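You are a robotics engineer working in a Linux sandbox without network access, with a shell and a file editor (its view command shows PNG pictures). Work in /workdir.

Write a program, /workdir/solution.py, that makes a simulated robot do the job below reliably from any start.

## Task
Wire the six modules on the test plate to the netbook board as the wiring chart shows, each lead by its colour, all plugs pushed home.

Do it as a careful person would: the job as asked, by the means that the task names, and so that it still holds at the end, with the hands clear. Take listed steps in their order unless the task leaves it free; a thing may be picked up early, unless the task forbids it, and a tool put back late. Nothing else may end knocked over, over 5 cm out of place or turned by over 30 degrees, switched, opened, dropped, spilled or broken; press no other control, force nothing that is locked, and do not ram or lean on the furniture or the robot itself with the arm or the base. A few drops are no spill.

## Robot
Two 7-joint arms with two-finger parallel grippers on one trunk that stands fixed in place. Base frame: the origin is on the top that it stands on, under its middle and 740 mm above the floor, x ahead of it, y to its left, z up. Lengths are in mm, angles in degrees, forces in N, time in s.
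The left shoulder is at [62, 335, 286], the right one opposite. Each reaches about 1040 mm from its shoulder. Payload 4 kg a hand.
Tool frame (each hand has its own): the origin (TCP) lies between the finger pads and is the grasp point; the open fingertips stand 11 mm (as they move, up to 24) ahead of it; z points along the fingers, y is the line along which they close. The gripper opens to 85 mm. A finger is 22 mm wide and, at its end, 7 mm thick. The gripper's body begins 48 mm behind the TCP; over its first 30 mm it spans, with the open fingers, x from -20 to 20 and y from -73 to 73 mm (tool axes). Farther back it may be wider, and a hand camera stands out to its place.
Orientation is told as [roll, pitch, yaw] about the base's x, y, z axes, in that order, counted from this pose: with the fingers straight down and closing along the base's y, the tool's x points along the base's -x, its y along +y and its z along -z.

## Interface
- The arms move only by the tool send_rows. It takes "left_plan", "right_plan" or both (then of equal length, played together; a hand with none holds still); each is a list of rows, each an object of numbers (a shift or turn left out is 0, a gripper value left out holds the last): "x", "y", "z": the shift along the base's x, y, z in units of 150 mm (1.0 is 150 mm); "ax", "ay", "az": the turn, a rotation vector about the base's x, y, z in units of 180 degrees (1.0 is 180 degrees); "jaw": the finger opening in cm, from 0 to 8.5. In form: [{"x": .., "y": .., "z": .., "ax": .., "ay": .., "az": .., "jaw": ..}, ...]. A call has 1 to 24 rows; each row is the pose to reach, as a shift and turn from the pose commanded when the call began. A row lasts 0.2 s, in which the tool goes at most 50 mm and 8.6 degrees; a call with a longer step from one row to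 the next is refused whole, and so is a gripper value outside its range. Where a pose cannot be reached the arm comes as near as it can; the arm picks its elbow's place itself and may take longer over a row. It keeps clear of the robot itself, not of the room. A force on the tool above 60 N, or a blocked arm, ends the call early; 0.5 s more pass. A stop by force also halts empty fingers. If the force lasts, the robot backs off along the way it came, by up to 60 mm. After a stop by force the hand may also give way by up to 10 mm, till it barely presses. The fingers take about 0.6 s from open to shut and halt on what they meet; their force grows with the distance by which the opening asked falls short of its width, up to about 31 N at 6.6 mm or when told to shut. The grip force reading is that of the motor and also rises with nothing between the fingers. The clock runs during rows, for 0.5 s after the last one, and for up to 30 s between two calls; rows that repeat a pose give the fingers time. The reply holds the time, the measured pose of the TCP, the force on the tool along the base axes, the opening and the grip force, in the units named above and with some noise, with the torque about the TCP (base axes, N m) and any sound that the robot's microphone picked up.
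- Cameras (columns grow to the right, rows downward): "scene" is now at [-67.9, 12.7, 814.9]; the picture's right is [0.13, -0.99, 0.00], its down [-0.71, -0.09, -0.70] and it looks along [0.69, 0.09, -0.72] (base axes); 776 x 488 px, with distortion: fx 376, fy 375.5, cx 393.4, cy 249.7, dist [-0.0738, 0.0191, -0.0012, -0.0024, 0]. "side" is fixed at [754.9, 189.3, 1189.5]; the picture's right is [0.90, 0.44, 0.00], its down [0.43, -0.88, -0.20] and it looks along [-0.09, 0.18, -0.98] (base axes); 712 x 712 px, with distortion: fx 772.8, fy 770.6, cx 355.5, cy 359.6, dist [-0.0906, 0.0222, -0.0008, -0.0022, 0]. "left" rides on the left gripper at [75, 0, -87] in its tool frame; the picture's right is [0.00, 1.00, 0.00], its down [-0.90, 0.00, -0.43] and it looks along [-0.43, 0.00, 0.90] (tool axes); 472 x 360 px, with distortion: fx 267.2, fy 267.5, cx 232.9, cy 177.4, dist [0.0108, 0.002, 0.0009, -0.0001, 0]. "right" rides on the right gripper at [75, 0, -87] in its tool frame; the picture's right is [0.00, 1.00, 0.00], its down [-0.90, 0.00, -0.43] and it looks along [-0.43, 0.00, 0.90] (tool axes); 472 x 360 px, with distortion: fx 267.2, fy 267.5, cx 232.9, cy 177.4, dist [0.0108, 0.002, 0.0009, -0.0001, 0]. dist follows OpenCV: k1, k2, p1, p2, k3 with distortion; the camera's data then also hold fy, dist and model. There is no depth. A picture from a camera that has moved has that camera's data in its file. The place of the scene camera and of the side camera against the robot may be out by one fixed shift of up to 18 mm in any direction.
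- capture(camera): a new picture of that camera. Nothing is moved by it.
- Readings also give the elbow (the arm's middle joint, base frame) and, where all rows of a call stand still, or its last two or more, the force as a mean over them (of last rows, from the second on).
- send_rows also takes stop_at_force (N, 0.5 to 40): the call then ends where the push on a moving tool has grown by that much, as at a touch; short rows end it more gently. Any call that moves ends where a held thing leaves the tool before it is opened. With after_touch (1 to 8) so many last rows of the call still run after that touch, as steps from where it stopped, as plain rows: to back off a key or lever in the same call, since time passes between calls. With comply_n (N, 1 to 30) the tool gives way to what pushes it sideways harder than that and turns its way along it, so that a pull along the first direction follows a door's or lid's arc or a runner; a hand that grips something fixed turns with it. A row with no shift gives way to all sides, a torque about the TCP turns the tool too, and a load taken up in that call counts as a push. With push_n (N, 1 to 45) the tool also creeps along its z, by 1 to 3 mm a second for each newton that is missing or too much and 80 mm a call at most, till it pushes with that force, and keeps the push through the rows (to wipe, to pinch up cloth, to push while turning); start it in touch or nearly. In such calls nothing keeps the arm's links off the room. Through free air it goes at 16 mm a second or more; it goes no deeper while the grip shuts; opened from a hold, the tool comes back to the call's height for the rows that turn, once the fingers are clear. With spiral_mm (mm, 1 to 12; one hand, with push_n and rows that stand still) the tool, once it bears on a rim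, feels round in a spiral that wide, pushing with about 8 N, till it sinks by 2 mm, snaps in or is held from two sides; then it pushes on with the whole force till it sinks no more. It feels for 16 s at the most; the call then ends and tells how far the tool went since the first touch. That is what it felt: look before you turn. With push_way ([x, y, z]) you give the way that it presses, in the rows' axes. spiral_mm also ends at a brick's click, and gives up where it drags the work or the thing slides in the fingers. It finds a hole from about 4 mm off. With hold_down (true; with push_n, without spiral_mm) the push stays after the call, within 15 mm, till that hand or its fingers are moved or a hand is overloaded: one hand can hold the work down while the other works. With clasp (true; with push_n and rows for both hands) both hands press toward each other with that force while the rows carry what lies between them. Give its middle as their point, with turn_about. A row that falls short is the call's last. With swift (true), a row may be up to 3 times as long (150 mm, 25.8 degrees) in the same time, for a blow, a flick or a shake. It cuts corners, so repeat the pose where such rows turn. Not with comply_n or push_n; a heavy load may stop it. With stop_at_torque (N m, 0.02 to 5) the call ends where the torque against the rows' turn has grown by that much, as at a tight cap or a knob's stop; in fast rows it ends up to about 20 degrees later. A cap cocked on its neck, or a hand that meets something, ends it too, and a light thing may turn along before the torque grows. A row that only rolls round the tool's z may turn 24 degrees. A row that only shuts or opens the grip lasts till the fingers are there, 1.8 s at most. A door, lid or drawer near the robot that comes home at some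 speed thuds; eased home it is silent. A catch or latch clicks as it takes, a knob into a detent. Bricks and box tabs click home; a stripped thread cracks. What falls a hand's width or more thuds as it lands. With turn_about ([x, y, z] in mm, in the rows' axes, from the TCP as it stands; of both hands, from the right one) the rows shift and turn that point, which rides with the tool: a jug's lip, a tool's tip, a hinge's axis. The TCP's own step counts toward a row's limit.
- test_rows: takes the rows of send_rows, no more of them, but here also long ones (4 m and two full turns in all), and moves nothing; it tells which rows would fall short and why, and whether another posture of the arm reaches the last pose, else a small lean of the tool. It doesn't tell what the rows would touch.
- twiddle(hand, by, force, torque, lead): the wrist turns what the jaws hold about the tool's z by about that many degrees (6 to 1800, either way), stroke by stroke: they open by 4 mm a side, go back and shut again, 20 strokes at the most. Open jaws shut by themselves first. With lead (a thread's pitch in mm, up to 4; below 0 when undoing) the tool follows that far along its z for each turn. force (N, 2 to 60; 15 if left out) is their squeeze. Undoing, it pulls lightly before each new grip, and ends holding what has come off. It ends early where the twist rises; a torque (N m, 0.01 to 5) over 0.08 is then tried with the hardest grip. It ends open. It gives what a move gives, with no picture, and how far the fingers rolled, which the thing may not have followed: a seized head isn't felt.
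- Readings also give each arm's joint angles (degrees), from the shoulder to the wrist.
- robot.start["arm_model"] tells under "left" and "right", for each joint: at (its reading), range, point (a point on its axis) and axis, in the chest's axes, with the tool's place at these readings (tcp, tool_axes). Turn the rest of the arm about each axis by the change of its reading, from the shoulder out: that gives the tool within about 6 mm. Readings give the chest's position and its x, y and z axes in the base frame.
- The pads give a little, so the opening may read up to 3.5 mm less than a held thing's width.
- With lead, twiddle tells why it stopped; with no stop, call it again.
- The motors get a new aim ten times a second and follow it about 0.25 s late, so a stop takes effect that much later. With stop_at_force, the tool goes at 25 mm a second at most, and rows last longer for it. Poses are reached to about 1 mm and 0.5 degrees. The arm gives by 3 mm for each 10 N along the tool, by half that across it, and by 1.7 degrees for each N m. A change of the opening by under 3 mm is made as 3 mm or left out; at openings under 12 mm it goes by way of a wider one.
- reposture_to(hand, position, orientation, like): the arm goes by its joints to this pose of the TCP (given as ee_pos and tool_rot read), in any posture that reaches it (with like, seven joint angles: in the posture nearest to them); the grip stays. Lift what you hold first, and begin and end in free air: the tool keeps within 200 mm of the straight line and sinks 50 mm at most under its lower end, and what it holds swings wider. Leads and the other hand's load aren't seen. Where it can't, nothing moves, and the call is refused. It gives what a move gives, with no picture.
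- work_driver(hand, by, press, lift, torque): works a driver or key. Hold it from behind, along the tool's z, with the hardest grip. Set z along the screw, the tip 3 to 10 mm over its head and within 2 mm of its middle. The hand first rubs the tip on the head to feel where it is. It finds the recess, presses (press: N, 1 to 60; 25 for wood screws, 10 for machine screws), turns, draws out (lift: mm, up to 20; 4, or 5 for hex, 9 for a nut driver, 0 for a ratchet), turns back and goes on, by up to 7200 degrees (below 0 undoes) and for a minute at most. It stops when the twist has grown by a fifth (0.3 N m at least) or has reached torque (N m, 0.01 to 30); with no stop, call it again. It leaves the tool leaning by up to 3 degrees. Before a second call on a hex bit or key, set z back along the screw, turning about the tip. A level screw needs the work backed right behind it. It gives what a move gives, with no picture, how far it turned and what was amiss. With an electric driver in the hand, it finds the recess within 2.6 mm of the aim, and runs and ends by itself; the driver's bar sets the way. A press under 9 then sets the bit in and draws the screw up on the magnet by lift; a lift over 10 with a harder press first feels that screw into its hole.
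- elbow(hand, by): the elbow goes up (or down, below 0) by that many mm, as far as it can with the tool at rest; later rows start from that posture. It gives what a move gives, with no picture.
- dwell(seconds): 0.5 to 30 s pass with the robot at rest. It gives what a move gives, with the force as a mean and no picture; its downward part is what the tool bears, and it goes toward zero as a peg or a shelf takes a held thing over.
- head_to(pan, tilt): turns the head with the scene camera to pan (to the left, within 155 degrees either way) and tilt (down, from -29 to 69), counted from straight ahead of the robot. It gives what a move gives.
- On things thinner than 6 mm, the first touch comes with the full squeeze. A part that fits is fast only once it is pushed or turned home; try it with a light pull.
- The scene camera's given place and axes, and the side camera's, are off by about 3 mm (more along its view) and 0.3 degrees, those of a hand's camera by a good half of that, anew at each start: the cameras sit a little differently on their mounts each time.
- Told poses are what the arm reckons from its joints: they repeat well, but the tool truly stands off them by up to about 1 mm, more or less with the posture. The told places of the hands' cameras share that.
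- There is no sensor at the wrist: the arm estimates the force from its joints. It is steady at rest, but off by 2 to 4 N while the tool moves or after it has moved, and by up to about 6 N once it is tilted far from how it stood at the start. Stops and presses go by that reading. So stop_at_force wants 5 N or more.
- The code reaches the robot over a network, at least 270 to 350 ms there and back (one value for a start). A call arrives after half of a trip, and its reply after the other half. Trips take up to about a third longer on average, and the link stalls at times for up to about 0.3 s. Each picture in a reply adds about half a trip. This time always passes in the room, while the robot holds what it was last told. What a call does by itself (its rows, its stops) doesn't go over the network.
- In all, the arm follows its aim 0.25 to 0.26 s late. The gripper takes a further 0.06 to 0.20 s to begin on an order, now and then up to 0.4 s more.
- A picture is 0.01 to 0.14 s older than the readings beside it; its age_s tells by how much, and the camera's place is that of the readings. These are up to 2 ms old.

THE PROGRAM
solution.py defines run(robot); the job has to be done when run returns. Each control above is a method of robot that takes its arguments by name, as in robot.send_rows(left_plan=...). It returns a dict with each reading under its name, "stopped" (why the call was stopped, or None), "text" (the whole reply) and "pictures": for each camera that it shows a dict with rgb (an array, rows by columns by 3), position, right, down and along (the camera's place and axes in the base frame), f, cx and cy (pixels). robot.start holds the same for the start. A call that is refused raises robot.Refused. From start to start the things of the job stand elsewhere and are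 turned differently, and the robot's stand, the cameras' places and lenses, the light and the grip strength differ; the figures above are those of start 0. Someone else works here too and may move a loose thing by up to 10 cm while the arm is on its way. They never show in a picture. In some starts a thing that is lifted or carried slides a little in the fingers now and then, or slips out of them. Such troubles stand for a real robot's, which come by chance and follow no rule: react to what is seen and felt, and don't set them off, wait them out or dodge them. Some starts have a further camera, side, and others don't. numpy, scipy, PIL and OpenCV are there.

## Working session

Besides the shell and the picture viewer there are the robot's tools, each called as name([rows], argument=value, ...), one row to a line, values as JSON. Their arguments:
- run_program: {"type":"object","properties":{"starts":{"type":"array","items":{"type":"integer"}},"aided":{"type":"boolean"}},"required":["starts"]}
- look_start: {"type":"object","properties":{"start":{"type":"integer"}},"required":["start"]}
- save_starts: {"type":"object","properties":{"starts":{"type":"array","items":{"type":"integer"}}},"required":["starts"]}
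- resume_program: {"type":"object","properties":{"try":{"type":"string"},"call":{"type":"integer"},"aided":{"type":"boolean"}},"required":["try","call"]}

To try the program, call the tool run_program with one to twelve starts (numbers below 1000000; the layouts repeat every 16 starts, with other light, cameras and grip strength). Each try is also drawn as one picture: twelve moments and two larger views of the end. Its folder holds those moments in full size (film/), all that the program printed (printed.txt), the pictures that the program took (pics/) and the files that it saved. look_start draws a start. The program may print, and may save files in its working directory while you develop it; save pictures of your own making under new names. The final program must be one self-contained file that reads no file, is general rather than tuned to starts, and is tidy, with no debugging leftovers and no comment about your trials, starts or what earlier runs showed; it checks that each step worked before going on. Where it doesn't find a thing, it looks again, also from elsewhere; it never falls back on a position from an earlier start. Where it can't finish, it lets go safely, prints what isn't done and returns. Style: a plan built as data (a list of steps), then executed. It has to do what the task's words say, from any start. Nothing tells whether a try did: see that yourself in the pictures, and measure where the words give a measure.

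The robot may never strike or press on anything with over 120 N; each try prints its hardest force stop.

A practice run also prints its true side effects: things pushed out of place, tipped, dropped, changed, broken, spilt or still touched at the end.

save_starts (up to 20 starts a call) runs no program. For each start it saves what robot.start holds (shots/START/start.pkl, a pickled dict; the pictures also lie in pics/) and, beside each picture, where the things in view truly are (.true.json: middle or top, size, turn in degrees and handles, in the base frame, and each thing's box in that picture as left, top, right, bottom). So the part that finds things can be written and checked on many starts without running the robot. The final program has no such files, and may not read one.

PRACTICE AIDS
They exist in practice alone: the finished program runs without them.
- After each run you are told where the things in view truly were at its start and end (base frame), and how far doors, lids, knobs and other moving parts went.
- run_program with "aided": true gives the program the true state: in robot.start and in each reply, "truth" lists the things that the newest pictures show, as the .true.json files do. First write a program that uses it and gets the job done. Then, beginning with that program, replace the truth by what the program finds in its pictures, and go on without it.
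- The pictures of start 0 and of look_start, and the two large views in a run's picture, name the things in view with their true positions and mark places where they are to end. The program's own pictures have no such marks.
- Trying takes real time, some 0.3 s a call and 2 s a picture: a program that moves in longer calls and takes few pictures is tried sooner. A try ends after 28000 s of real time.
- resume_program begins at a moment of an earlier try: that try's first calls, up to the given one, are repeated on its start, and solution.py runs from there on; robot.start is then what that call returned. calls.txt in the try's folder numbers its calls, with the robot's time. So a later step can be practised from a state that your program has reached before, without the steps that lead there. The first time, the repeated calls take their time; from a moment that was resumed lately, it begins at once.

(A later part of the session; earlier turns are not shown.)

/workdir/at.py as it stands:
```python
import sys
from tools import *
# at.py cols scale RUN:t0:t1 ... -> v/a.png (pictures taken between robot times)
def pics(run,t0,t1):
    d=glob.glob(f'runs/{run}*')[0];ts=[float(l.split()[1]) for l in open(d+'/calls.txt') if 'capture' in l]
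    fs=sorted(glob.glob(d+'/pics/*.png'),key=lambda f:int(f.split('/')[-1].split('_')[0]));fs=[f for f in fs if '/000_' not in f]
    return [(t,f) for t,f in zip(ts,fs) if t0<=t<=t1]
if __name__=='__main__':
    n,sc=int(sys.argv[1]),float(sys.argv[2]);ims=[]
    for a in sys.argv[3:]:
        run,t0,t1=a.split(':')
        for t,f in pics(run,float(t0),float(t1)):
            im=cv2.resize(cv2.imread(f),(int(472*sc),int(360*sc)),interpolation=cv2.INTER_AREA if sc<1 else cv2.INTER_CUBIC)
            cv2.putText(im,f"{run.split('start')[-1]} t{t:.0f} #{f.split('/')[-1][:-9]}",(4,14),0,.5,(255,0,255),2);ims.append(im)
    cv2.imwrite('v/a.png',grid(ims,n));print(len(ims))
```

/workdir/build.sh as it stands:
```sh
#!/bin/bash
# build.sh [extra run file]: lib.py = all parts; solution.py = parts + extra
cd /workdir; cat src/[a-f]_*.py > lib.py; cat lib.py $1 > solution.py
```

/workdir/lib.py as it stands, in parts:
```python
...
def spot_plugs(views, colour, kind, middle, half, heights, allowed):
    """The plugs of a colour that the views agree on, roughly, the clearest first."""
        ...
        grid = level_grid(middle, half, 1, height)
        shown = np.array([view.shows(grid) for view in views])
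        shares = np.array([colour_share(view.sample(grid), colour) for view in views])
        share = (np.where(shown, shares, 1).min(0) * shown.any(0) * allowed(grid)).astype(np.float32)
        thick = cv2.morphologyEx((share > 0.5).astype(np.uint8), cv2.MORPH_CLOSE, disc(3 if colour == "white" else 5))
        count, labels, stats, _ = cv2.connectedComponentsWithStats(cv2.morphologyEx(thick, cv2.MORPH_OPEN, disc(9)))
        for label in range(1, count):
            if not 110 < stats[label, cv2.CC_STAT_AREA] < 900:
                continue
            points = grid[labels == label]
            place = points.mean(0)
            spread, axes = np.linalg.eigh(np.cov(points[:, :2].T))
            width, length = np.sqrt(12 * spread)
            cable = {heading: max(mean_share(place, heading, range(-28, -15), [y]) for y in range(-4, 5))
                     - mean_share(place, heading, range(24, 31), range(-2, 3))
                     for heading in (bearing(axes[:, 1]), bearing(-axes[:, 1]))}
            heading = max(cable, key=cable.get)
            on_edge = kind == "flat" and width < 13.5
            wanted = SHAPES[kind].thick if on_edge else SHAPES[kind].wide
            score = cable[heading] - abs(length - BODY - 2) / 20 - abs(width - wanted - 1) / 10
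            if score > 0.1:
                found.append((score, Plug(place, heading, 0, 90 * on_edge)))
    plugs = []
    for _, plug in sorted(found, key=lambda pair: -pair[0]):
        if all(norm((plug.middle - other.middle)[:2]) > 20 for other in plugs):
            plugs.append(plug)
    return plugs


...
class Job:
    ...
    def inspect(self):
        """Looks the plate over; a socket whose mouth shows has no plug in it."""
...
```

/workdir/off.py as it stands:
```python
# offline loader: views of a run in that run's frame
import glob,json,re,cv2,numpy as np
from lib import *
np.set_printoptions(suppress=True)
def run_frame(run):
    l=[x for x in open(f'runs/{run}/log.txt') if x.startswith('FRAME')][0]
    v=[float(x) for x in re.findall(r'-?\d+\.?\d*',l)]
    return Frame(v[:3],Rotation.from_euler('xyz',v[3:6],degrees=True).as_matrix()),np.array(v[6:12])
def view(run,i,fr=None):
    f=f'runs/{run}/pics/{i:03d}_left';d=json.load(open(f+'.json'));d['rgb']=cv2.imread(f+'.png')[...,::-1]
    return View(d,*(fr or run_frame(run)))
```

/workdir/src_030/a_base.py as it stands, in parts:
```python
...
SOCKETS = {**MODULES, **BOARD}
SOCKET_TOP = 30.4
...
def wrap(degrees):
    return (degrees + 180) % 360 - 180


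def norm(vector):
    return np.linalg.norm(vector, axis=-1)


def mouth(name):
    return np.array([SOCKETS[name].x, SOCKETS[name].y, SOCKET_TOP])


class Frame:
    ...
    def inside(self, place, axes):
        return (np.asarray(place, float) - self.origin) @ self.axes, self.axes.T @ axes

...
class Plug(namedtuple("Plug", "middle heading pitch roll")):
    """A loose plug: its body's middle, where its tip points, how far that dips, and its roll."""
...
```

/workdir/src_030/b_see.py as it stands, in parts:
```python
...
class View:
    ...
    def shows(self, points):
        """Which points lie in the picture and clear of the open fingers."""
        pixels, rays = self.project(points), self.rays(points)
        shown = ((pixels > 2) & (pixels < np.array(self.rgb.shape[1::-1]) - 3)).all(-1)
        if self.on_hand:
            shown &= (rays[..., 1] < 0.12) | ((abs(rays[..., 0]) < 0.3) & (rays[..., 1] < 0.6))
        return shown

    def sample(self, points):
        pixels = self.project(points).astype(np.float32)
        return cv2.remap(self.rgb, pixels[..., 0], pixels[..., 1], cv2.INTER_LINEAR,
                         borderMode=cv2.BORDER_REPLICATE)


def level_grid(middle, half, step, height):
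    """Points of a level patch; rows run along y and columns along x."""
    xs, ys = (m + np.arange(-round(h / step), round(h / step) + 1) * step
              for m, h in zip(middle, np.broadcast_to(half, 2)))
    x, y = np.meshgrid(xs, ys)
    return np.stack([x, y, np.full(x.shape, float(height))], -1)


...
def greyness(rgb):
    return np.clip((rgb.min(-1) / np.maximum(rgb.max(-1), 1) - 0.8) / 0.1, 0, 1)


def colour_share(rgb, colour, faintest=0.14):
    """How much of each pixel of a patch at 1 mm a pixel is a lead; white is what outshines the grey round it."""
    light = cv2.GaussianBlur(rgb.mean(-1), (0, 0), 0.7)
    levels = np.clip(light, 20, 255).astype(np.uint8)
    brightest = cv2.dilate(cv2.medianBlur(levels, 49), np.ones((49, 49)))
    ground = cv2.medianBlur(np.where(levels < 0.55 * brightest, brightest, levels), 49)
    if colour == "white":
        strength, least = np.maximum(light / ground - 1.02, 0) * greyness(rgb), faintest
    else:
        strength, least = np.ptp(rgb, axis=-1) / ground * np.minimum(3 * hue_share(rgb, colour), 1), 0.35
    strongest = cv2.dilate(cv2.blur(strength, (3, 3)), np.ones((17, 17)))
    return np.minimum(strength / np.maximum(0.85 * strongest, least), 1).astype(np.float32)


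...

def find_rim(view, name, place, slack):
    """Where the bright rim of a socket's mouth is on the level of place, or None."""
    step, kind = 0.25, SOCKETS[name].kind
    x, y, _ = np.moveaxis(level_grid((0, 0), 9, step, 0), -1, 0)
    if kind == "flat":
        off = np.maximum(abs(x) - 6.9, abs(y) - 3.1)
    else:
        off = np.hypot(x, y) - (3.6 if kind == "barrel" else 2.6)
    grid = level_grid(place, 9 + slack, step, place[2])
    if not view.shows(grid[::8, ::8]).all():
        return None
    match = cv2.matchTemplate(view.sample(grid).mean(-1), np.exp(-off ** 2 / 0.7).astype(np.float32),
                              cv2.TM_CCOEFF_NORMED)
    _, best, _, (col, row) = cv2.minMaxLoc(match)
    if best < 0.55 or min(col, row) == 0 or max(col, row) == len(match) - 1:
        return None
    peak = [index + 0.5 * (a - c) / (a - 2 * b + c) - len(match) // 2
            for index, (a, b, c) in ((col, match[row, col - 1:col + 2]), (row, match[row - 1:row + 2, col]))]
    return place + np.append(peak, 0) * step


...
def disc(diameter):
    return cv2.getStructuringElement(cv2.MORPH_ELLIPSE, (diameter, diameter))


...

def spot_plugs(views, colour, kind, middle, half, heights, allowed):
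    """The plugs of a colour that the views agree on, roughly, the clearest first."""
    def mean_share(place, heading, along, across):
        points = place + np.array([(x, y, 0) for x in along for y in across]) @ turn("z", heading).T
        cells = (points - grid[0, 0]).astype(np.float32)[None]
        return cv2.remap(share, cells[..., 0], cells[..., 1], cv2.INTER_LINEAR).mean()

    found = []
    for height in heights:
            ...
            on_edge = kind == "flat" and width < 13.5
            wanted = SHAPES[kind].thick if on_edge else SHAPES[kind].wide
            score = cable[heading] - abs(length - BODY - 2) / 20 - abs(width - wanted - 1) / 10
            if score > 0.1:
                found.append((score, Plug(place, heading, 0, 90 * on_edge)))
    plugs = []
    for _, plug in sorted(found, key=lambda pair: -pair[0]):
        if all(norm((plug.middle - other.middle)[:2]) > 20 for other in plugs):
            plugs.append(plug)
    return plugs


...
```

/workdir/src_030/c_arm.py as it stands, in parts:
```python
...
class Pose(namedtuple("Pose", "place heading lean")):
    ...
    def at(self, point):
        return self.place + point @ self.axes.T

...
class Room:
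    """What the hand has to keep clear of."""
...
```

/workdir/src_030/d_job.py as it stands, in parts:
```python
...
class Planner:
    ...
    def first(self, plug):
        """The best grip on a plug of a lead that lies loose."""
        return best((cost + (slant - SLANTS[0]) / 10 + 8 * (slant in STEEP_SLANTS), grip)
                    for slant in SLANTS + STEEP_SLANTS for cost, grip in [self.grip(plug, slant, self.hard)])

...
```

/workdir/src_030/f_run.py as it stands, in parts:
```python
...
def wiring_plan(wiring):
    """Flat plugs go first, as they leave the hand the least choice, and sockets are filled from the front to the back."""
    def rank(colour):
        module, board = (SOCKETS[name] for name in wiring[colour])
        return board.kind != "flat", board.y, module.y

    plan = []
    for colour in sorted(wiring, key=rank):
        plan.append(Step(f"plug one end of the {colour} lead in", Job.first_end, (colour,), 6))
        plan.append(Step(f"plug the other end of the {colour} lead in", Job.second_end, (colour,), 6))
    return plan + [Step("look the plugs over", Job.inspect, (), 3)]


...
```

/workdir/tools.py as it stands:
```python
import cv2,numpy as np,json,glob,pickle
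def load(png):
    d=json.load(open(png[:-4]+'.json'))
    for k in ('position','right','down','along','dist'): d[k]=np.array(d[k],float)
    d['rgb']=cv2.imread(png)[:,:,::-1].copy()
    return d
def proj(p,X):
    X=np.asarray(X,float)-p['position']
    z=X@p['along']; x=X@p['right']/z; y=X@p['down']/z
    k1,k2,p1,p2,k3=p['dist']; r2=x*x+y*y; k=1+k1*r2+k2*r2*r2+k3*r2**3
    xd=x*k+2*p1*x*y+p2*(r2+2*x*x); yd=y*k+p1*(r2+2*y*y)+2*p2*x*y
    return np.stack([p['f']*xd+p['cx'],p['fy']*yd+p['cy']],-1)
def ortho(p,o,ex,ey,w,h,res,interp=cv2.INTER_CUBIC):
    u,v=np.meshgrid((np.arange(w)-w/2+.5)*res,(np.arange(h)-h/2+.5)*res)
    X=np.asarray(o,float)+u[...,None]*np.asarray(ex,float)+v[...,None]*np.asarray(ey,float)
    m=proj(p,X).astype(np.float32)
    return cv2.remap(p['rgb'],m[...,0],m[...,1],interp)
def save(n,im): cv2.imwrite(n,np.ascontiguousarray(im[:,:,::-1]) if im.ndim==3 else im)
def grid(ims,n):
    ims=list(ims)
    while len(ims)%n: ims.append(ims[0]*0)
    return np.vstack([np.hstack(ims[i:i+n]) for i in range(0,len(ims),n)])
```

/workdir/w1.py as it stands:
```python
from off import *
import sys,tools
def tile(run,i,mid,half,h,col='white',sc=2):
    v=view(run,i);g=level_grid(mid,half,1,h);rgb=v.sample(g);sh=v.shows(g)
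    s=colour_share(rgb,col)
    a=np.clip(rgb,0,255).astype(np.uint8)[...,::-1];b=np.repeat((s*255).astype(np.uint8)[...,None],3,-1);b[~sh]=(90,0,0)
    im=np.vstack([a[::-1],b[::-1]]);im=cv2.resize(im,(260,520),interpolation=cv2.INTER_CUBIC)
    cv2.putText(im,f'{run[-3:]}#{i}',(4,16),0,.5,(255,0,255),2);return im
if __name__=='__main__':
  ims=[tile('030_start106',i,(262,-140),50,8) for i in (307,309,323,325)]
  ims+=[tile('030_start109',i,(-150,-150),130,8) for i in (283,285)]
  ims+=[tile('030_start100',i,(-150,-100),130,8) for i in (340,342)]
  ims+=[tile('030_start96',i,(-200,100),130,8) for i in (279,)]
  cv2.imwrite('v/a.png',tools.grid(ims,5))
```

View /workdir/v/a.png

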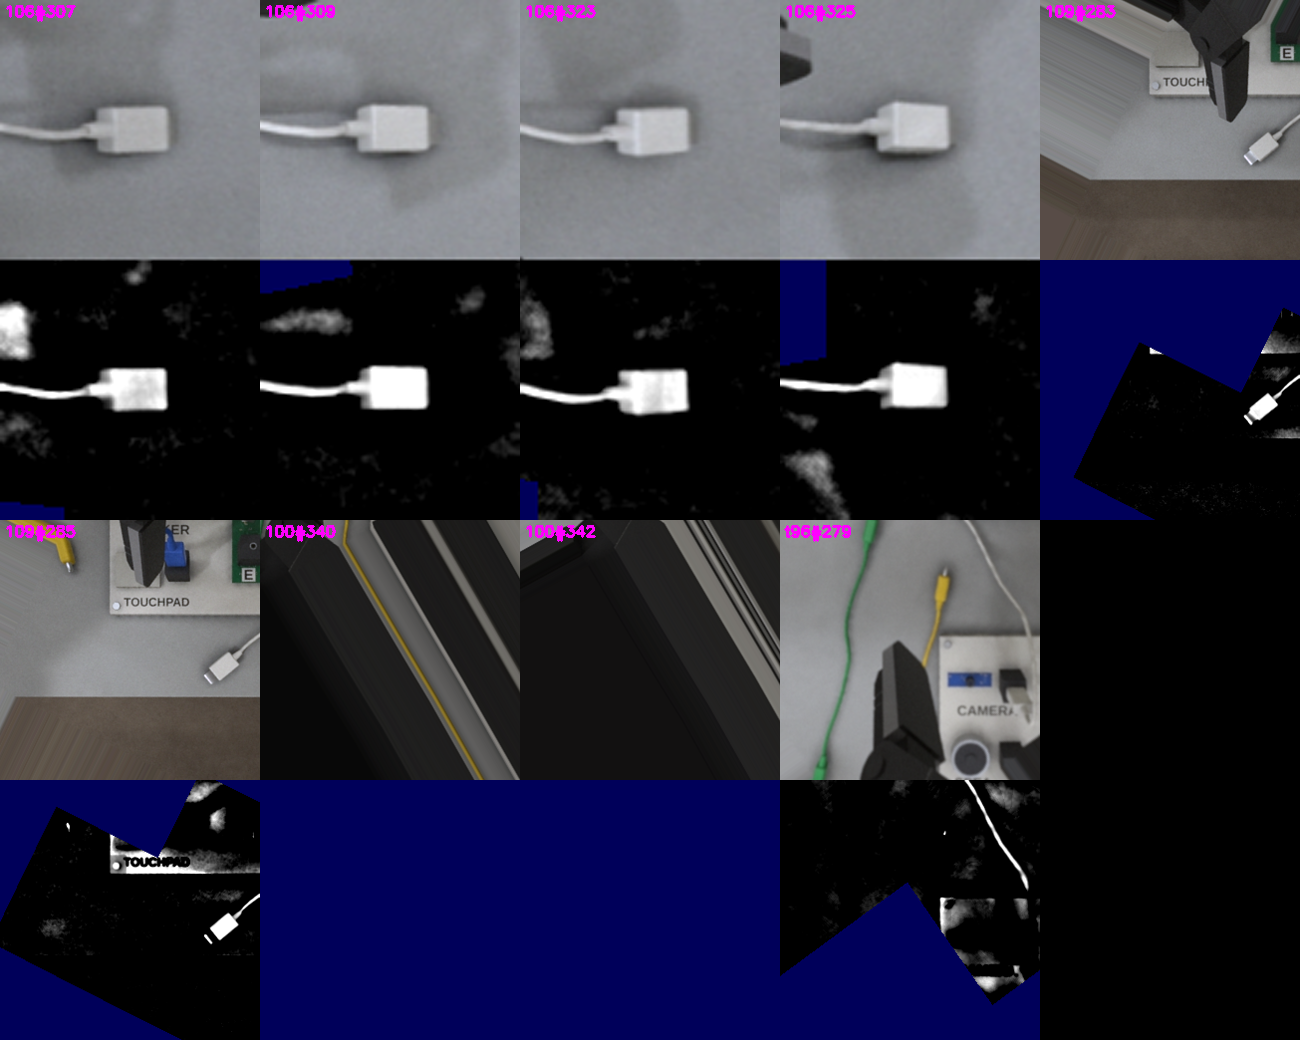

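```bash
cd /workdir && cat > w2.py <<'E'
from off import *
import lib,inspect,sys
src=inspect.getsource(spot_plugs).replace("            if score > 0.1:","            print('  h',height,place.round(),'area',stats[label,4],'w,l',round(width,1),round(length,1),'cable',np.round(list(cable.values()),2),'score',round(score,2))\n            if score > 0.1:").replace("                continue","                print('  h',height,'area',stats[label,4]);continue")
exec(src)
for run,ids,mid in (('030_start106',(307,309),(262,-140)),('030_start106',(323,325),(262,-140)),('030_start109',(283,285),(-56,-167)),('030_start100',(340,342),(-151,154))):
    vs=[view(run,i) for i in ids];print(run,ids)
    print(spot_plugs(vs,'white','flat',np.array(mid),50,(4,8,13,19,26),anywhere))
E
python3 w2.py; grep -n capture runs/030_start106/calls.txt | sed -n 38,60p | cut -c1-80
```

```text
030_start106 (307, 309)
  h 4 [ 267. -139.    4.] area 379 w,l 14.9 24.6 cable [-0.    0.36] score -0.12
  h 8 [ 264. -139.    8.] area 360 w,l 14.8 23.6 cable [0.   0.46] score -0.08
  h 13 [ 261. -139.   13.] area 342 w,l 14.7 22.5 cable [-0.    0.66] score 0.06
  h 19 [ 257. -140.   19.] area 288 w,l 13.3 21.0 cable [-0.18  0.77] score 0.09
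  h 26 [ 253. -140.   26.] area 234 w,l 12.0 18.8 cable [-0.04  0.39] score -0.27
[]
030_start106 (323, 325)
  h 4 [ 267. -139.    4.] area 289 w,l 12.3 22.9 cable [0.   0.06] score -0.42
  h 8 [ 264. -139.    8.] area 314 w,l 13.2 23.1 cable [0.   0.15] score -0.42
  h 13 [ 261. -140.   13.] area 323 w,l 13.9 22.5 cable [0.   0.29] score -0.39
  h 19 [ 256. -140.   19.] area 263 w,l 12.3 20.7 cable [-0.27  0.74] score 0.15
  h 26 [ 251. -141.   26.] area 180 w,l 9.3 18.9 cable [-0.02  0.02] score -0.51
[Plug(middle=array([ 256.08365019, -140.26996198,   19.        ]), heading=np.float64(-1.2021452392124121), pitch=0, roll=np.int64(90))]
030_start109 (283, 285)
  h 4 [ -56. -166.    4.] area 337 w,l 14.0 23.3 cable [0.56 0.08] score -0.08
  h 4 [ -38. -127.    4.] area 173 w,l 9.3 18.0 cable [0.11 0.1 ] score -0.45
  h 8 [ -56. -166.    8.] area 366 w,l 15.1 23.6 cable [0.58 0.05] score 0.06
  h 8 [ -39. -128.    8.] area 171 w,l 9.2 18.1 cable [0.09 0.06] score -0.48
  h 13 [ -56. -167.   13.] area 307 w,l 13.1 22.7 cable [0.21 0.19] score -0.37
  h 13 area 66
  h 19 [ -56. -167.   19.] area 233 w,l 10.6 21.2 cable [0.   0.19] score -0.22
[]
030_start100 (340, 342)
  h 4 area 92
  h 4 [-151.  153.    4.] area 340 w,l 13.2 25.1 cable [0.39 0.  ] score -0.08
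  h 8 [-150.  108.    8.] area 114 w,l 9.0 12.5 cable [0.13 0.27] score -0.61
  h 8 [-151.  154.    8.] area 358 w,l 14.2 24.5 cable [ 0.66 -0.17] score 0.11
  h 13 area 66
  h 13 [-151.  154.   13.] area 349 w,l 13.8 24.5 cable [ 0.61 -0.18] score 0.01
  h 19 [-152.  155.   19.] area 265 w,l 11.4 22.5 cable [0.16 0.01] score -0.26
  h 26 area 76
  h 26 area 57
  h 26 [-152.  156.   26.] area 178 w,l 8.8 19.8 cable [0. 0.] score -0.53
[Plug(middle=array([-151.35195531,  153.50558659,    8.        ]), heading=np.float64(112.4875574589249), pitch=0, roll=np.int64(0))]
257:257 494.0 s capture
264:264 507.2 s capture
266:266 509.7 s capture
273:273 524.0 s capture
279:279 535.5 s capture
281:281 537.6 s capture
288:288 552.1 s capture
290:290 557.3 s capture
292:292 563.0 s capture
304:304 589.0 s capture
309:309 600.3 s capture
314:314 609.8 s capture
320:320 619.4 s capture
322:322 624.3 s capture
324:324 630.4 s capture
335:335 656.5 s capture
337:337 658.8 s capture
344:344 671.8 s capture
346:346 676.8 s capture
348:348 682.7 s capture
359:359 707.7 s capture
361:361 714.2 s capture
363:363 718.9 s capture
```

```bash
cd /workdir && cat > ds.py <<'E'
# dataset of (run, picture ids, colour, fitted plug) from logs
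from off import *
import pickle,sys,os
out=[]
for d in sorted(glob.glob('runs/'+sys.argv[1]+'_*')):
    run=d[5:];fr=run_frame(run)
    ids=sorted(int(f.split('/')[-1].split('_')[0]) for f in glob.glob(d+'/pics/*_left.json'))[1:]
    cam={}
    for i in ids:
        j=json.load(open(f'{d}/pics/{i:03d}_left.json'));cam[i]=fr[0].inside(j['position'],np.array([j['right'],j['down'],j['along']]).T)
    k=0
    for l in open(d+'/log.txt'):
        if not l.startswith('   fit'): continue
        col=l.split()[1];v=[float(x) for x in re.findall(r'-?\d+\.?\d*',l)];p=Plug(np.array(v[:3]),*v[3:6])
        def loc(i): return (p.middle-cam[i][0])@cam[i][1]
        def close(i): q=loc(i);return 185<norm(q)<222 and norm(q[:2])<55
        prs=[n for n in range(k,len(ids)-1) if close(ids[n]) and close(ids[n+1])]
        if not prs: print('none',run,l);continue
        run_=[prs[0]]
        for n in prs[1:]:
            if n-run_[-1]<=5 and n-run_[-1]>1: run_.append(n)
        for n in run_: out.append((run,(ids[n],ids[n+1]),ids[n-1],col,p))
        k=run_[-1]+2
print(len(out));pickle.dump(out,open(f'ds_{sys.argv[1]}.pkl','wb'))
E
python3 ds.py 030
cat > w3.py <<'E'
from off import *
import pickle,sys
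KIND=dict(red='barrel',yellow='barrel',green='jack',orange='flat',blue='flat',white='flat')
import inspect
src=inspect.getsource(spot_plugs).replace("plugs.append(plug)","plugs.append(plug);SC.append(_)").replace("def spot_plugs","def sp")
SC=[];exec(src)
room=Room()
res={}
for run,ids,prev,col,p in pickle.load(open('ds_030.pkl','rb')):
    vs=[view(run,i) for i in ids]
    for tag,args in (('pair',(vs,col,KIND[col],p.middle,50,(4,8,13,19,26),anywhere)),('single',([view(run,prev)],col,KIND[col],p.middle,130,[5],room.free))):
        if tag=='single' and not args[0][0].shows(p.middle): continue
        SC.clear();f=sp(*args)
        good=[(s,q) for s,q in zip(SC,f) if norm((q.middle-p.middle)[:2])<12]
        ok=bool(good) and abs(wrap(good[0][1].heading-p.heading))<25
        res.setdefault((tag,col),[]).append(good[0][0] if ok else -9)
        false=[(round(s,2),q.middle.round()) for s,q in zip(SC,f) if norm((q.middle-p.middle)[:2])>=12 and not 190<norm(q.middle-p.middle)<270]
        if not ok or false: print(tag,run,ids,prev,col,p.middle,p.heading,'MISS' if not good else '' if ok else 'HEADING',false)
for k,v in sorted(res.items()): print(k,len(v),np.sort(v).round(2)[:6],np.median(v).round(2))
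E
time python3 w3.py
```

```text
none 030_start104    fit white [-158.6  -32.     7. ] [-87.4  12.1  17.8] 0.5

none 030_start104    fit white [-160.4  -36.2    7.2] [-78.9  -1.8  88.8] 0.672

none 030_start104    fit white [ -71.8 -101.9    8.1] [12.6  2.3 11.6] 0.738

151
single 030_start100 (340, 342) 336 white [-151.4  154.6    7. ] 110.2  [(np.float64(0.18), array([-106.,  278.,    5.]))]
pair 030_start103 (341, 343) 339 white [ -58.1 -161.8    7. ] -142.5 MISS []
single 030_start104 (884, 886) 878 white [-160.8  -34.8    9.6] -84.3 MISS []
single 030_start105 (282, 284) 280 white [-174.8  237.6    4.9] 140.2  [(np.float64(0.45), array([-102.,  338.,    5.]))]
pair 030_start106 (307, 309) 299 white [ 263.4 -147.8    5.6] -89.0 MISS []
single 030_start106 (307, 309) 299 white [ 263.4 -147.8    5.6] -89.0 HEADING []
pair 030_start106 (853, 855) 851 white [ 262.3 -140.     9.9] 1.0 MISS []
pair 030_start106 (896, 898) 894 white [-199.1  -74.     8.5] -150.3 MISS []
pair 030_start107 (291, 293) 286 white [ -59.  -163.4    7.3] -142.9 MISS []
single 030_start108 (279, 281) 274 white [-170.8  245.4    5. ] 131.2  [(np.float64(0.55), array([-83., 226.,   5.])), (np.float64(0.17), array([-114.,  250.,    5.]))]
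pair 030_start109 (283, 285) 278 white [ -55.6 -166.9    4.9] -140.5 MISS []
('pair', 'blue') 24 [0.69 0.7  0.7  0.71 0.71 0.71] 0.74
('pair', 'green') 25 [0.46 0.54 0.63 0.65 0.65 0.66] 0.69
('pair', 'orange') 25 [0.6  0.69 0.69 0.71 0.72 0.73] 0.75
('pair', 'red') 24 [0.69 0.69 0.69 0.7  0.71 0.73] 0.75
('pair', 'white') 29 [-9. -9. -9. -9. -9. -9.] 0.25
('pair', 'yellow') 24 [0.65 0.66 0.67 0.69 0.7  0.71] 0.74
('single', 'blue') 24 [0.62 0.64 0.65 0.67 0.7  0.71] 0.76
('single', 'green') 25 [0.63 0.66 0.66 0.67 0.67 0.68] 0.71
('single', 'orange') 25 [0.7  0.71 0.72 0.73 0.74 0.75] 0.8
('single', 'red') 24 [0.67 0.68 0.69 0.7  0.71 0.73] 0.78
('single', 'white') 29 [-9.   -9.    0.27  0.3   0.32  0.35] 0.44
('single', 'yellow') 24 [0.73 0.75 0.75 0.75 0.76 0.76] 0.79
real	0m37.241s
user	0m36.697s
sys	0m1.040s
```

```bash
cd /workdir && python3 - <<'E'
import re
s=open('src/b_see.py').read()
s=s.replace("""    strongest = cv2.dilate(cv2.blur(strength, (3, 3)), np.ones((17, 17)))
    return np.minimum(strength / np.maximum(0.85 * strongest, least), 1).astype(np.float32)""","""    strongest = cv2.dilate(cv2.blur(strength, (3, 3)), np.ones((17, 17)))
    return np.minimum(strength / np.maximum(0.85 * strongest, least), 1).astype(np.float32)""")
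s=s.replace("""        strength, least = np.maximum(light / ground - 1.02, 0) * greyness(rgb), faintest
""","""        strength, least = cv2.dilate(np.maximum(light / ground - 1.02, 0) * greyness(rgb), disc(3)), faintest
""")
open('src/b_see.py','w').write(s)
E
./build.sh /dev/null
sed -i "s/^room=Room()/room=Room();ONLY=sys.argv[1:]/; s/^    vs=\[view(run,i) for i in ids\]/    if ONLY and col not in ONLY: continue\n    l=[x for x in open(f'runs\/{run}\/log.txt') if x.startswith('[')][0];room.chart=np.array([float(x) for x in re.findall(r'-?\\\\d+\\\\.?\\\\d*',l)])\n    vs=[view(run,i) for i in ids]/" w3.py; python3 w3.py white
```

```text
pair 030_start104 (281, 283) 276 white [ -74.  -146.6    5.9] -158.2  [(np.float64(0.88), array([-111., -107.,   19.]))]
pair 030_start104 (884, 886) 878 white [-160.8  -34.8    9.6] -84.3  [(np.float64(0.11), array([-124.,  -40.,    8.]))]
single 030_start104 (884, 886) 878 white [-160.8  -34.8    9.6] -84.3 MISS []
single 030_start105 (282, 284) 280 white [-174.8  237.6    4.9] 140.2  [(np.float64(0.33), array([-130.,  226.,    5.]))]
pair 030_start106 (307, 309) 299 white [ 263.4 -147.8    5.6] -89.0 HEADING []
single 030_start106 (307, 309) 299 white [ 263.4 -147.8    5.6] -89.0 HEADING []
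pair 030_start106 (896, 898) 894 white [-199.1  -74.     8.5] -150.3  [(np.float64(0.41), array([-159., -102.,   26.])), (np.float64(0.11), array([-163.,  -36.,   13.]))]
single 030_start96 (321, 323) 319 white [-146.6  157.3    7.8] 105.2  [(np.float64(0.77), array([-121.,  239.,    5.]))]
single 030_start98 (275, 277) 270 white [-170.4  246.9    6.6] 130.6  [(np.float64(0.29), array([-195.,  370.,    5.]))]
('pair', 'white') 29 [-9.    0.32  0.4   0.42  0.46  0.46] 0.59
('single', 'white') 29 [-9.   -9.    0.44  0.49  0.5   0.54] 0.68
```

```bash
cd /workdir && cat > /tmp/x.py <<'E'
from w1 import *
ims=[tile('030_start104',281,(-111,-107),50,19),tile('030_start105',280,(-150,226),70,5),tile('030_start96',319,(-130,200),70,5),tile('030_start98',270,(-190,330),90,5),tile('030_start104',878,(-160,-35),70,5)]
cv2.imwrite('v/a.png',tools.grid(ims,5))
E
cp /tmp/x.py x.py; python3 x.py; cat runs/030_*/log.txt | grep "   fit" | awk '{print $2,$NF}' | sort -k2 -n | tail -22 | tr '\n' ';'
```

```text
green 0.109;green 0.11;green 0.11;white 0.11;green 0.111;green 0.111;white 0.111;green 0.114;white 0.114;green 0.115;white 0.115;white 0.115;yellow 0.116;green 0.123;green 0.124;green 0.126;green 0.14;green 0.147;white 0.5;white 0.648;white 0.672;white 0.738;
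```

View /workdir/v/a.png

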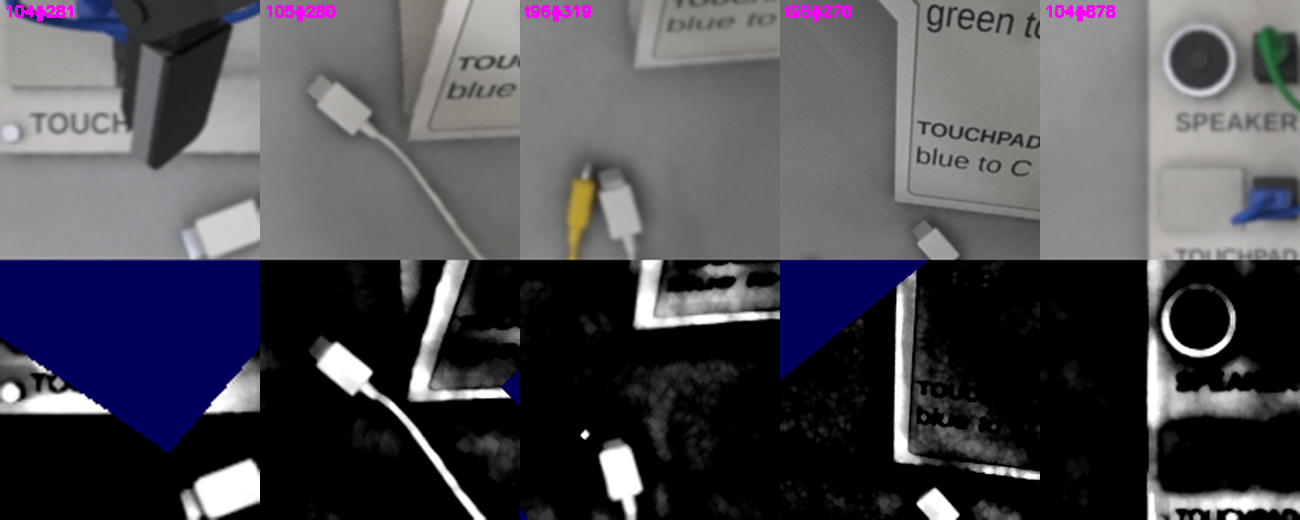

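```bash
cd /workdir && cat sim.py | head -120; cat why.py; grep -h "Lay(" runs/030_*/log.txt | grep -e "'D'" -e CAMERA | sort | uniq -c; grep -h "^\[" runs/030_*/log.txt | tr '\n' ' '
```

```text
# offline dry run of the planning and routing over the layouts, with stand-ins for vision and contact
from fake import *
import sys,time,traceback,io,contextlib
exec(open('dev.py').read());VERB[0]=0
Job.note=lambda *a,**k:None
LAY=pickle.load(open('layouts.pkl','rb'))
class Sim(Job):
    def view_from(s,pose): s.travel(pose,jaw=85)
    def note_leads(s,*a): s.room.lying={c:np.vstack([balls_at(np.linspace(v[0].middle,v[1].middle,40)*[1,1,.4],2)]+[balls_at([p.middle+way(p.heading)*k for k in (-8,0,8)],SHAPES[s.kind(c)].wide/2) for p in v]) for c,v in s.plugs.items() if len(v)==2}
    def measure(s,plug,colour,grip):
        for p in s.close_poses(plug,grip): s.view_from(p)
        return plug
    def grasp(s,grip):
        s.travel(grip.pose.shifted(UP*30),jaw=grip.jaw,speed=120);s.arm.go(grip.pose,speed=70);s.arm.jaw=0
    def push(s,grip,idle,rim=0): s.arm.go(s.arm.pose.shifted(-UP*20));s.arm.sounds='snap';return 9,True
    def close_on(s,grip): s.arm.jaw=0
import lib,os
ASIDE=[];UNPLUG=os.environ.get('UNPLUG')
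def one(n,seed):
    rng=np.random.default_rng(seed*100+n);r=Fake(n);J=Sim(r);J.plate_known=True;arm=J.arm;arm.use_frame(Frame((624.49,394.13,-.2),turn('z',45.06)))
    J.room.wiring={'red': ('CHARGER', 'B'), 'orange': ('DRIVE', 'F'), 'yellow': ('FAN', 'A'), 'green': ('SPEAKER', 'E'), 'blue': ('TOUCHPAD', 'C'), 'white': ('CAMERA','D')}
    J.plugs={c:[lying(a,bearing(a-b),J.kind(c)),lying(b,bearing(b-a),J.kind(c))] for c,(a,b) in LAY[n].items()}
    tips=np.array([p.middle+way(p.heading)*20 for v in J.plugs.values() for p in v])
    while 1:
        J.room.chart=np.array([rng.uniform(-90,110),rng.uniform(184,300),rng.uniform(-15,15)])
        if J.room.chart_gap(tips).min()>5 and J.room.chart[1]-abs(np.sin(np.radians(J.room.chart[2])))*210>165: break
    lib.spot_plugs=lambda v,c,k,m,h,*a:[p for p in J.plugs[c] if (abs(p.middle-m)[:2]<h).all()]
    arm.go(arm.pose.shifted(UP * max(320 - arm.pose.place[2], 0)));arm.go(arm.unwound(Pose(np.array([-30, 20, 320]), 270, -10)));J.recentre();J.note_leads()
    print('chart',J.room.chart.round())
    for col in ('orange','blue','white','green','red','yellow'):
        print('==',col)
        for k in range(3):
            try: J.first_end(col);break
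            except Trouble as e:
                if 'elsewhere' not in str(e) or k==2: raise
                ASIDE.append(col);J.plugs[col]=[lying(arm.pose.at(-UP*0)-way(arm.pose.heading)*0,arm.pose.heading+180,J.kind(col))];J.recover()
        if UNPLUG: J.room.failures=[J.trail_ends[col]];J.seat_first(col,J.unplug(col),np.zeros(3));J.room.failures=[]
        place=J.trail_ends[col];S=[mouth(k) for k in J.room.wiring[col] if k in J.room.seated][0]
        J.plugs[col]=[lying(place+rng.normal(0,7,3),bearing(place-S)+rng.normal(0,12),J.kind(col))];J.note_leads()
        J.second_end(col)
    return r.t
if __name__=='__main__':
  seed=int(sys.argv[1])
  for n in map(int,sys.argv[2:]):
    f=io.StringIO();t=time.time()
    try:
        with contextlib.redirect_stdout(f): T=one(n,seed)
        res=f'ok {T:.0f}s cpu {time.time()-t:.0f} {ASIDE}';ASIDE.clear()
    except Exception as e:
        res='FAIL '+repr(e)+' '+' < '.join(f'{x.name}:{x.lineno}' for x in traceback.extract_tb(e.__traceback__)[::-1][:4])
    L=[l for l in f.getvalue().split('\n') if 'dev' not in l and l]
    open(f'/tmp/sim{n}.txt','w').write(f.getvalue())
    print(n,res,'' if res[0]=='o' else L[0]+' '+[l for l in L if '==' in l][-1]+L[-1][:120],flush=True)
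from sim import *
import sim
_first=Planner.first
def first(s,plug):
    r=_first(s,plug)
    if r[0]==np.inf:
        print('PLUG',plug.middle.round(),round(plug.heading))
        for slant in (32,50,70,90):
          for skew in (0,30,-30):
            g=grip_for(plug,s.kind,slant,skew);p=s.arm.unwound(g.pose);o=[]
            for q in (p,p.shifted(UP*60)):
                po=s.arm.posture(q);o+=[po.margin,clearance(q,g.jaw,s.hard),s.room.room_for(q,g.jaw,po,s.arm.shoulder)]
            print('  ',slant,skew,np.round(o),np.round(s.arm.usual(p)[2:]),norm(s.arm.usual(p)[0]-s.arm.shoulder).round(),file=sys.stderr)
    return r
Planner.first=first
try: one(int(sys.argv[2]),int(sys.argv[1]))
except Trouble as e: print(e)
      2     Lay(entry=Entry(socket='CAMERA', heading=270), trail=230, overshoot=30)
      2     Lay(entry=Entry(socket='CAMERA', heading=90), trail=110, overshoot=30)
      2     Lay(entry=Entry(socket='CAMERA', heading=90), trail=115, overshoot=30)
      2     Lay(entry=Entry(socket='CAMERA', heading=90), trail=120, overshoot=30)
      1     Lay(entry=Entry(socket='CAMERA', heading=90), trail=125, overshoot=30)
      7     Lay(entry=Entry(socket='D', heading=270), trail=235, overshoot=30)
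[ 88.5 239.5  -2.5] [ 39.  247.5   9. ] [-79.  238.5  10.5] [ 74.5 239.5   2. ] [-71.5  195.    -0.75] [ 66.   197.5   -4.25] [105.5 244.5  14. ] [ 17.  247.5  13.5] [-103.5  205.5   -2. ] [ 74.5  256.5    3.75] [ 10.5 262.   -7.5] [-86.   255.    -8.25] 
```

```bash
cd /workdir && python3 at.py 3 1 030_start106:45:56 030_start106:408:420
```

```text
3
```

View /workdir/v/a.png

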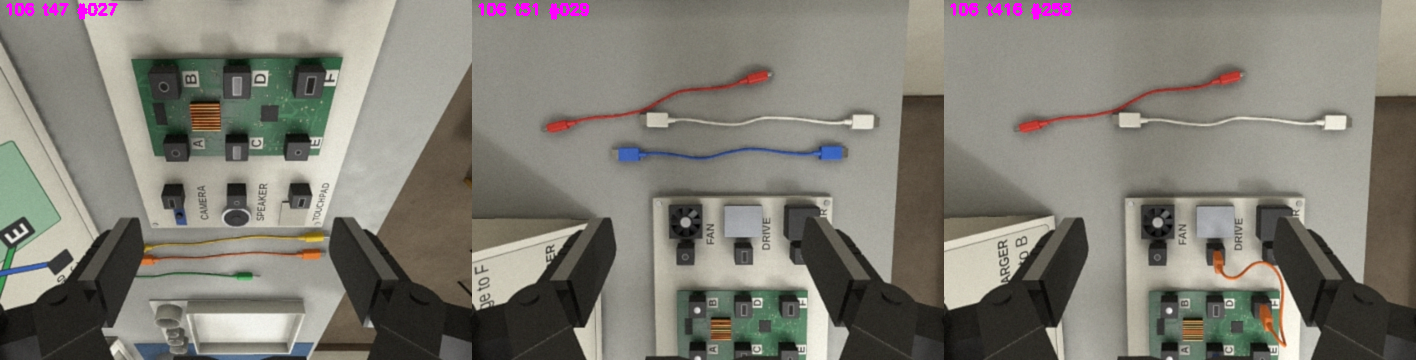

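```bash
cd /workdir && grep -n -B6 -A6 "no clear way" runs/030_start109/log.txt | grep -v NOTE | cut -c1-200; cat > w4.py <<'E'
from off import *
import at,tools,inspect
src=inspect.getsource(find_rim).replace("    if best < 0.55","    return best\n    if best < 0.55").replace('def find_rim','def fr');exec(src)
ims=[]
for d in sorted(glob.glob('runs/030_*')):
    run=d[5:];t=[float(l.split()[-1]) for l in open(d+'/log.txt') if 'plugs over' in l][0]
    f=[f for tt,f in at.pics(run,t,t+25)][0];v=view(run,int(f.split('/')[-1].split('_')[0]))
    print(run,[round(fr(v,n,mouth(n),1.5) or -1,2) for n in SOCKETS])
    if run[-3:] in('104','105'): ims+=[cv2.resize(np.clip(v.sample(level_grid(mouth(n),22,.25,SOCKET_TOP)),0,255).astype(np.uint8)[::-1,:,::-1],(110,110),interpolation=cv2.INTER_AREA) for n in SOCKETS]
    v=view(run,[int(f.split('/')[-1].split('_')[0]) for tt,f in at.pics(run,20,45)][0]);print('     empty',[round(fr(v,n,mouth(n),1.5) or -1,2) for n in SOCKETS])
    if run[-3:] in('104','105'): ims+=[cv2.resize(np.clip(v.sample(level_grid(mouth(n),22,.25,SOCKET_TOP)),0,255).astype(np.uint8)[::-1,:,::-1],(110,110),interpolation=cv2.INTER_AREA) for n in SOCKETS]
cv2.imwrite('v/a.png',tools.grid(ims,12))
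E
python3 w4.py
```

```text
61-== one end red 692.1
62-   fit red [282.7 -14.4   6.5] [-101.8    2.1    8. ] 0.08
63-   grip skew 20 slant 44
64-    Lay(entry=Entry(socket='CHARGER', heading=30), trail=30, overshoot=30)
65-   push -4.0/-0 -1.0/-0 1.1/1 2.4/3 3.6/5 4.7/7 5.4/9 6.4/11 8.7/11 10.2/13 [-0.  0. 13.] [100.  -71.9] True True
66-== the other end red 786.4
67:plug the other end of the red lead in: no clear way
68-TROUBLE 806.1 move < travel < view_from < measure < second_end < execute [206.  20. 187.] 185 -20 gap 85.1
69:plug the other end of the red lead in: no clear way
70-TROUBLE 814.4 move < travel < view_from < look_near < trailing_end < second_end [206.  20. 307.] 185 -20 gap 85.1
71-   fit red [266.2  27.1   7.3] [23.7  3.8  0.1] 0.053
72-   laid r 194.0 skew 0 slant 44 Entry(socket='B', heading=225)
73-   push -4.0/2 -1.4/1 0.2/4 1.2/6 2.3/8 2.9/10 3.7/13 4.3/16 4.6/18 8.1/16 [ 0. -0. 16.] [31.9 58. ] True True
74-== one end yellow 905.2
75-   fit yellow [-278.3  194.4    6.9] [104.2  -3.1  -2.3] 0.069
030_start100 [0.51, 0.4, 0.22, 0.37, 0.01, 0.25, 0.35, 0.56, 0.32, 0.29, 0.04, 0.29]
     empty [0.7, 0.94, 0.8, 0.94, 0.66, -1, 0.91, 0.86, 0.63, 0.83, 0.83, 0.74]
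030_start103 [0.47, 0.38, 0.24, 0.33, 0.17, 0.2, 0.34, 0.51, 0.38, 0.29, 0.05, 0.22]
     empty [0.7, 0.93, 0.8, 0.92, 0.65, -1, 0.87, 0.84, 0.62, 0.84, 0.82, 0.81]
030_start104 [0.55, 0.4, 0.22, 0.34, 0.04, 0.27, 0.37, 0.54, 0.27, 0.23, 0.02, 0.18]
     empty [0.67, 0.92, 0.78, 0.86, 0.59, 0.88, 0.88, 0.83, 0.59, 0.75, 0.75, 0.74]
030_start105 [0.46, 0.37, 0.2, 0.32, 0.1, 0.22, 0.39, 0.55, 0.24, 0.19, 0.08, 0.2]
     empty [0.82, 0.96, 0.82, 0.93, 0.67, -1, 0.91, 0.88, 0.63, 0.8, 0.92, 0.8]
030_start106 [0.75, 0.38, 0.3, 0.33, 0.05, 0.05, 0.34, 0.57, 0.29, 0.11, 0.14, 0.21]
     empty [0.71, 0.94, 0.84, 0.91, 0.65, -1, 0.92, 0.85, 0.61, 0.8, 0.84, 0.82]
030_start107 [0.52, 0.4, 0.29, 0.34, 0.08, -0.09, 0.31, 0.52, 0.09, 0.24, 0.04, 0.22]
     empty [0.72, 0.93, 0.85, 0.91, 0.57, -1, 0.91, 0.87, 0.69, 0.82, 0.83, 0.76]
030_start108 [0.32, 0.38, 0.21, 0.38, 0.07, 0.21, 0.3, 0.54, 0.24, 0.16, 0.2, 0.23]
     empty [0.77, 0.95, 0.8, 0.92, 0.62, -1, 0.91, 0.86, 0.6, 0.81, 0.83, 0.82]
030_start109 [0.55, 0.42, 0.21, 0.35, 0.1, 0.19, 0.33, 0.52, 0.06, 0.24, -0.06, 0.27]
     empty [0.74, 0.94, 0.82, 0.91, 0.62, -1, 0.91, 0.85, 0.66, 0.81, 0.86, 0.83]
030_start110 [0.53, 0.4, 0.27, 0.36, 0.25, 0.32, 0.32, 0.52, 0.11, 0.17, -0.07, 0.2]
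     empty [0.68, 0.92, 0.82, 0.89, 0.63, -1, 0.85, 0.84, 0.67, 0.81, 0.83, 0.81]
030_start96 [0.49, 0.4, 0.23, 0.32, 0.19, 0.2, 0.38, 0.52, 0.28, 0.21, -0.06, 0.18]
     empty [0.76, 0.94, 0.81, 0.92, 0.62, -1, 0.92, 0.86, 0.66, 0.81, 0.88, 0.75]
030_start98 [0.42, 0.38, 0.24, 0.32, 0.2, 0.1, 0.36, 0.51, 0.17, 0.24, 0.02, 0.25]
     empty [0.71, 0.94, 0.85, 0.93, 0.63, -1, 0.89, 0.83, 0.68, 0.83, 0.85, 0.82]
030_start99 [0.47, 0.4, 0.22, 0.33, 0.09, 0.19, 0.32, 0.55, 0.15, 0.26, 0.1, 0.15]
     empty [0.75, 0.95, 0.85, 0.93, 0.66, -1, 0.92, 0.89, 0.7, 0.79, 0.89, 0.8]
```

View /workdir/v/a.png

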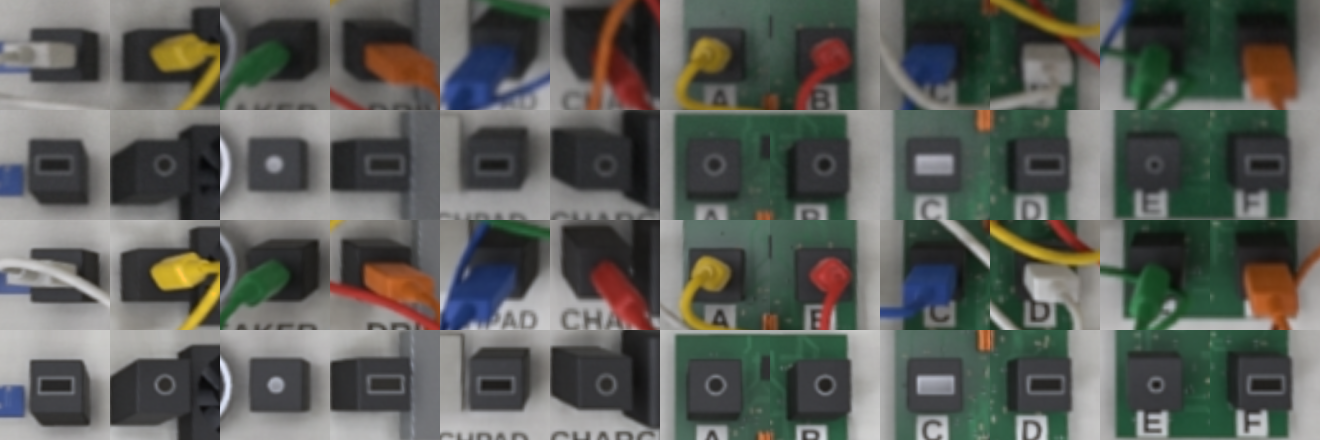

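```bash
cd /workdir && python3 at.py 3 1 030_start96:405:420 030_start100:440:455 030_start103:464:480; cat > x.py <<'E'
from off import *
import at
room=Room()
for run,t0,t1 in (('030_start96',405,420),('030_start100',440,455)):
    l=[x for x in open(f'runs/{run}/log.txt') if x.startswith('[')][0];room.chart=np.array([float(x) for x in re.findall(r'-?\d+\.?\d*',l)])
    for t,f in at.pics(run,t0,t1):
        i=int(f.split('/')[-1].split('_')[0]);v=view(run,i);print(run,i,room.chart,[(p.middle.round(),round(p.heading)) for p in spot_plugs([v],'white','flat',np.array([-170,230,0]),130,[5],room.free)])
E
python3 x.py
```

```text
2
```

View /workdir/v/a.png

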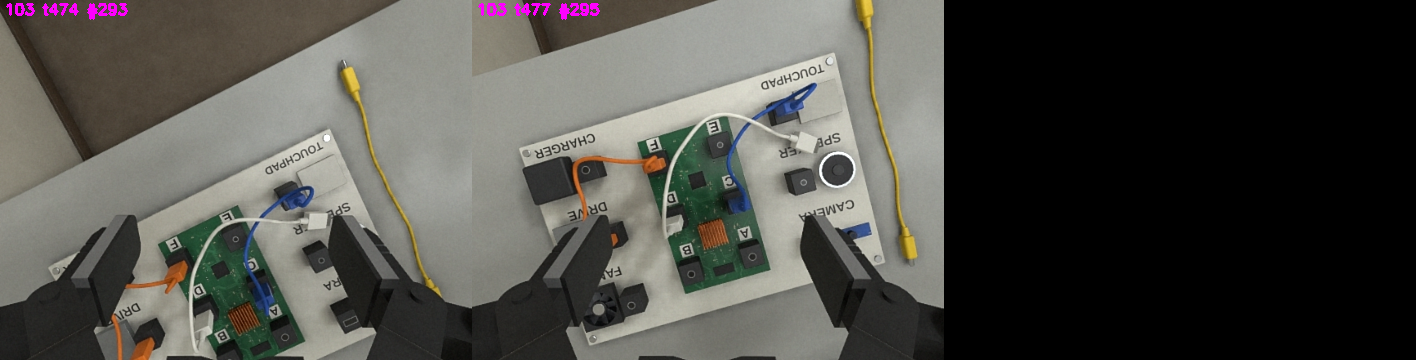

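```bash
cd /workdir && python3 at.py 3 1 030_start96:405:435 030_start100:440:466; sed -i 's/405,420/405,435/; s/440,455/440,466/' x.py; python3 x.py; grep -B3 "other end white" runs/030_start{96,100}/log.txt | grep Lay; grep -B5 -m1 "other end white" runs/030_start{96,100}/log.txt | grep Lay
```

```text
4
030_start96 279 [ 74.5  256.5    3.75] [(array([-162.,  253.,    5.]), 128)]
030_start96 281 [ 74.5  256.5    3.75] [(array([-163.,  254.,    5.]), 126)]
030_start100 290 [ 88.5 239.5  -2.5] [(array([-151.,  255.,    5.]), 121)]
030_start100 292 [ 88.5 239.5  -2.5] [(array([-151.,  256.,    5.]), 120)]
runs/030_start96/log.txt-    Lay(entry=Entry(socket='CAMERA', heading=90), trail=115, overshoot=30)
runs/030_start100/log.txt-    Lay(entry=Entry(socket='CAMERA', heading=90), trail=110, overshoot=30)
runs/030_start96/log.txt-    Lay(entry=Entry(socket='CAMERA', heading=90), trail=115, overshoot=30)
runs/030_start100/log.txt-    Lay(entry=Entry(socket='CAMERA', heading=90), trail=110, overshoot=30)
```

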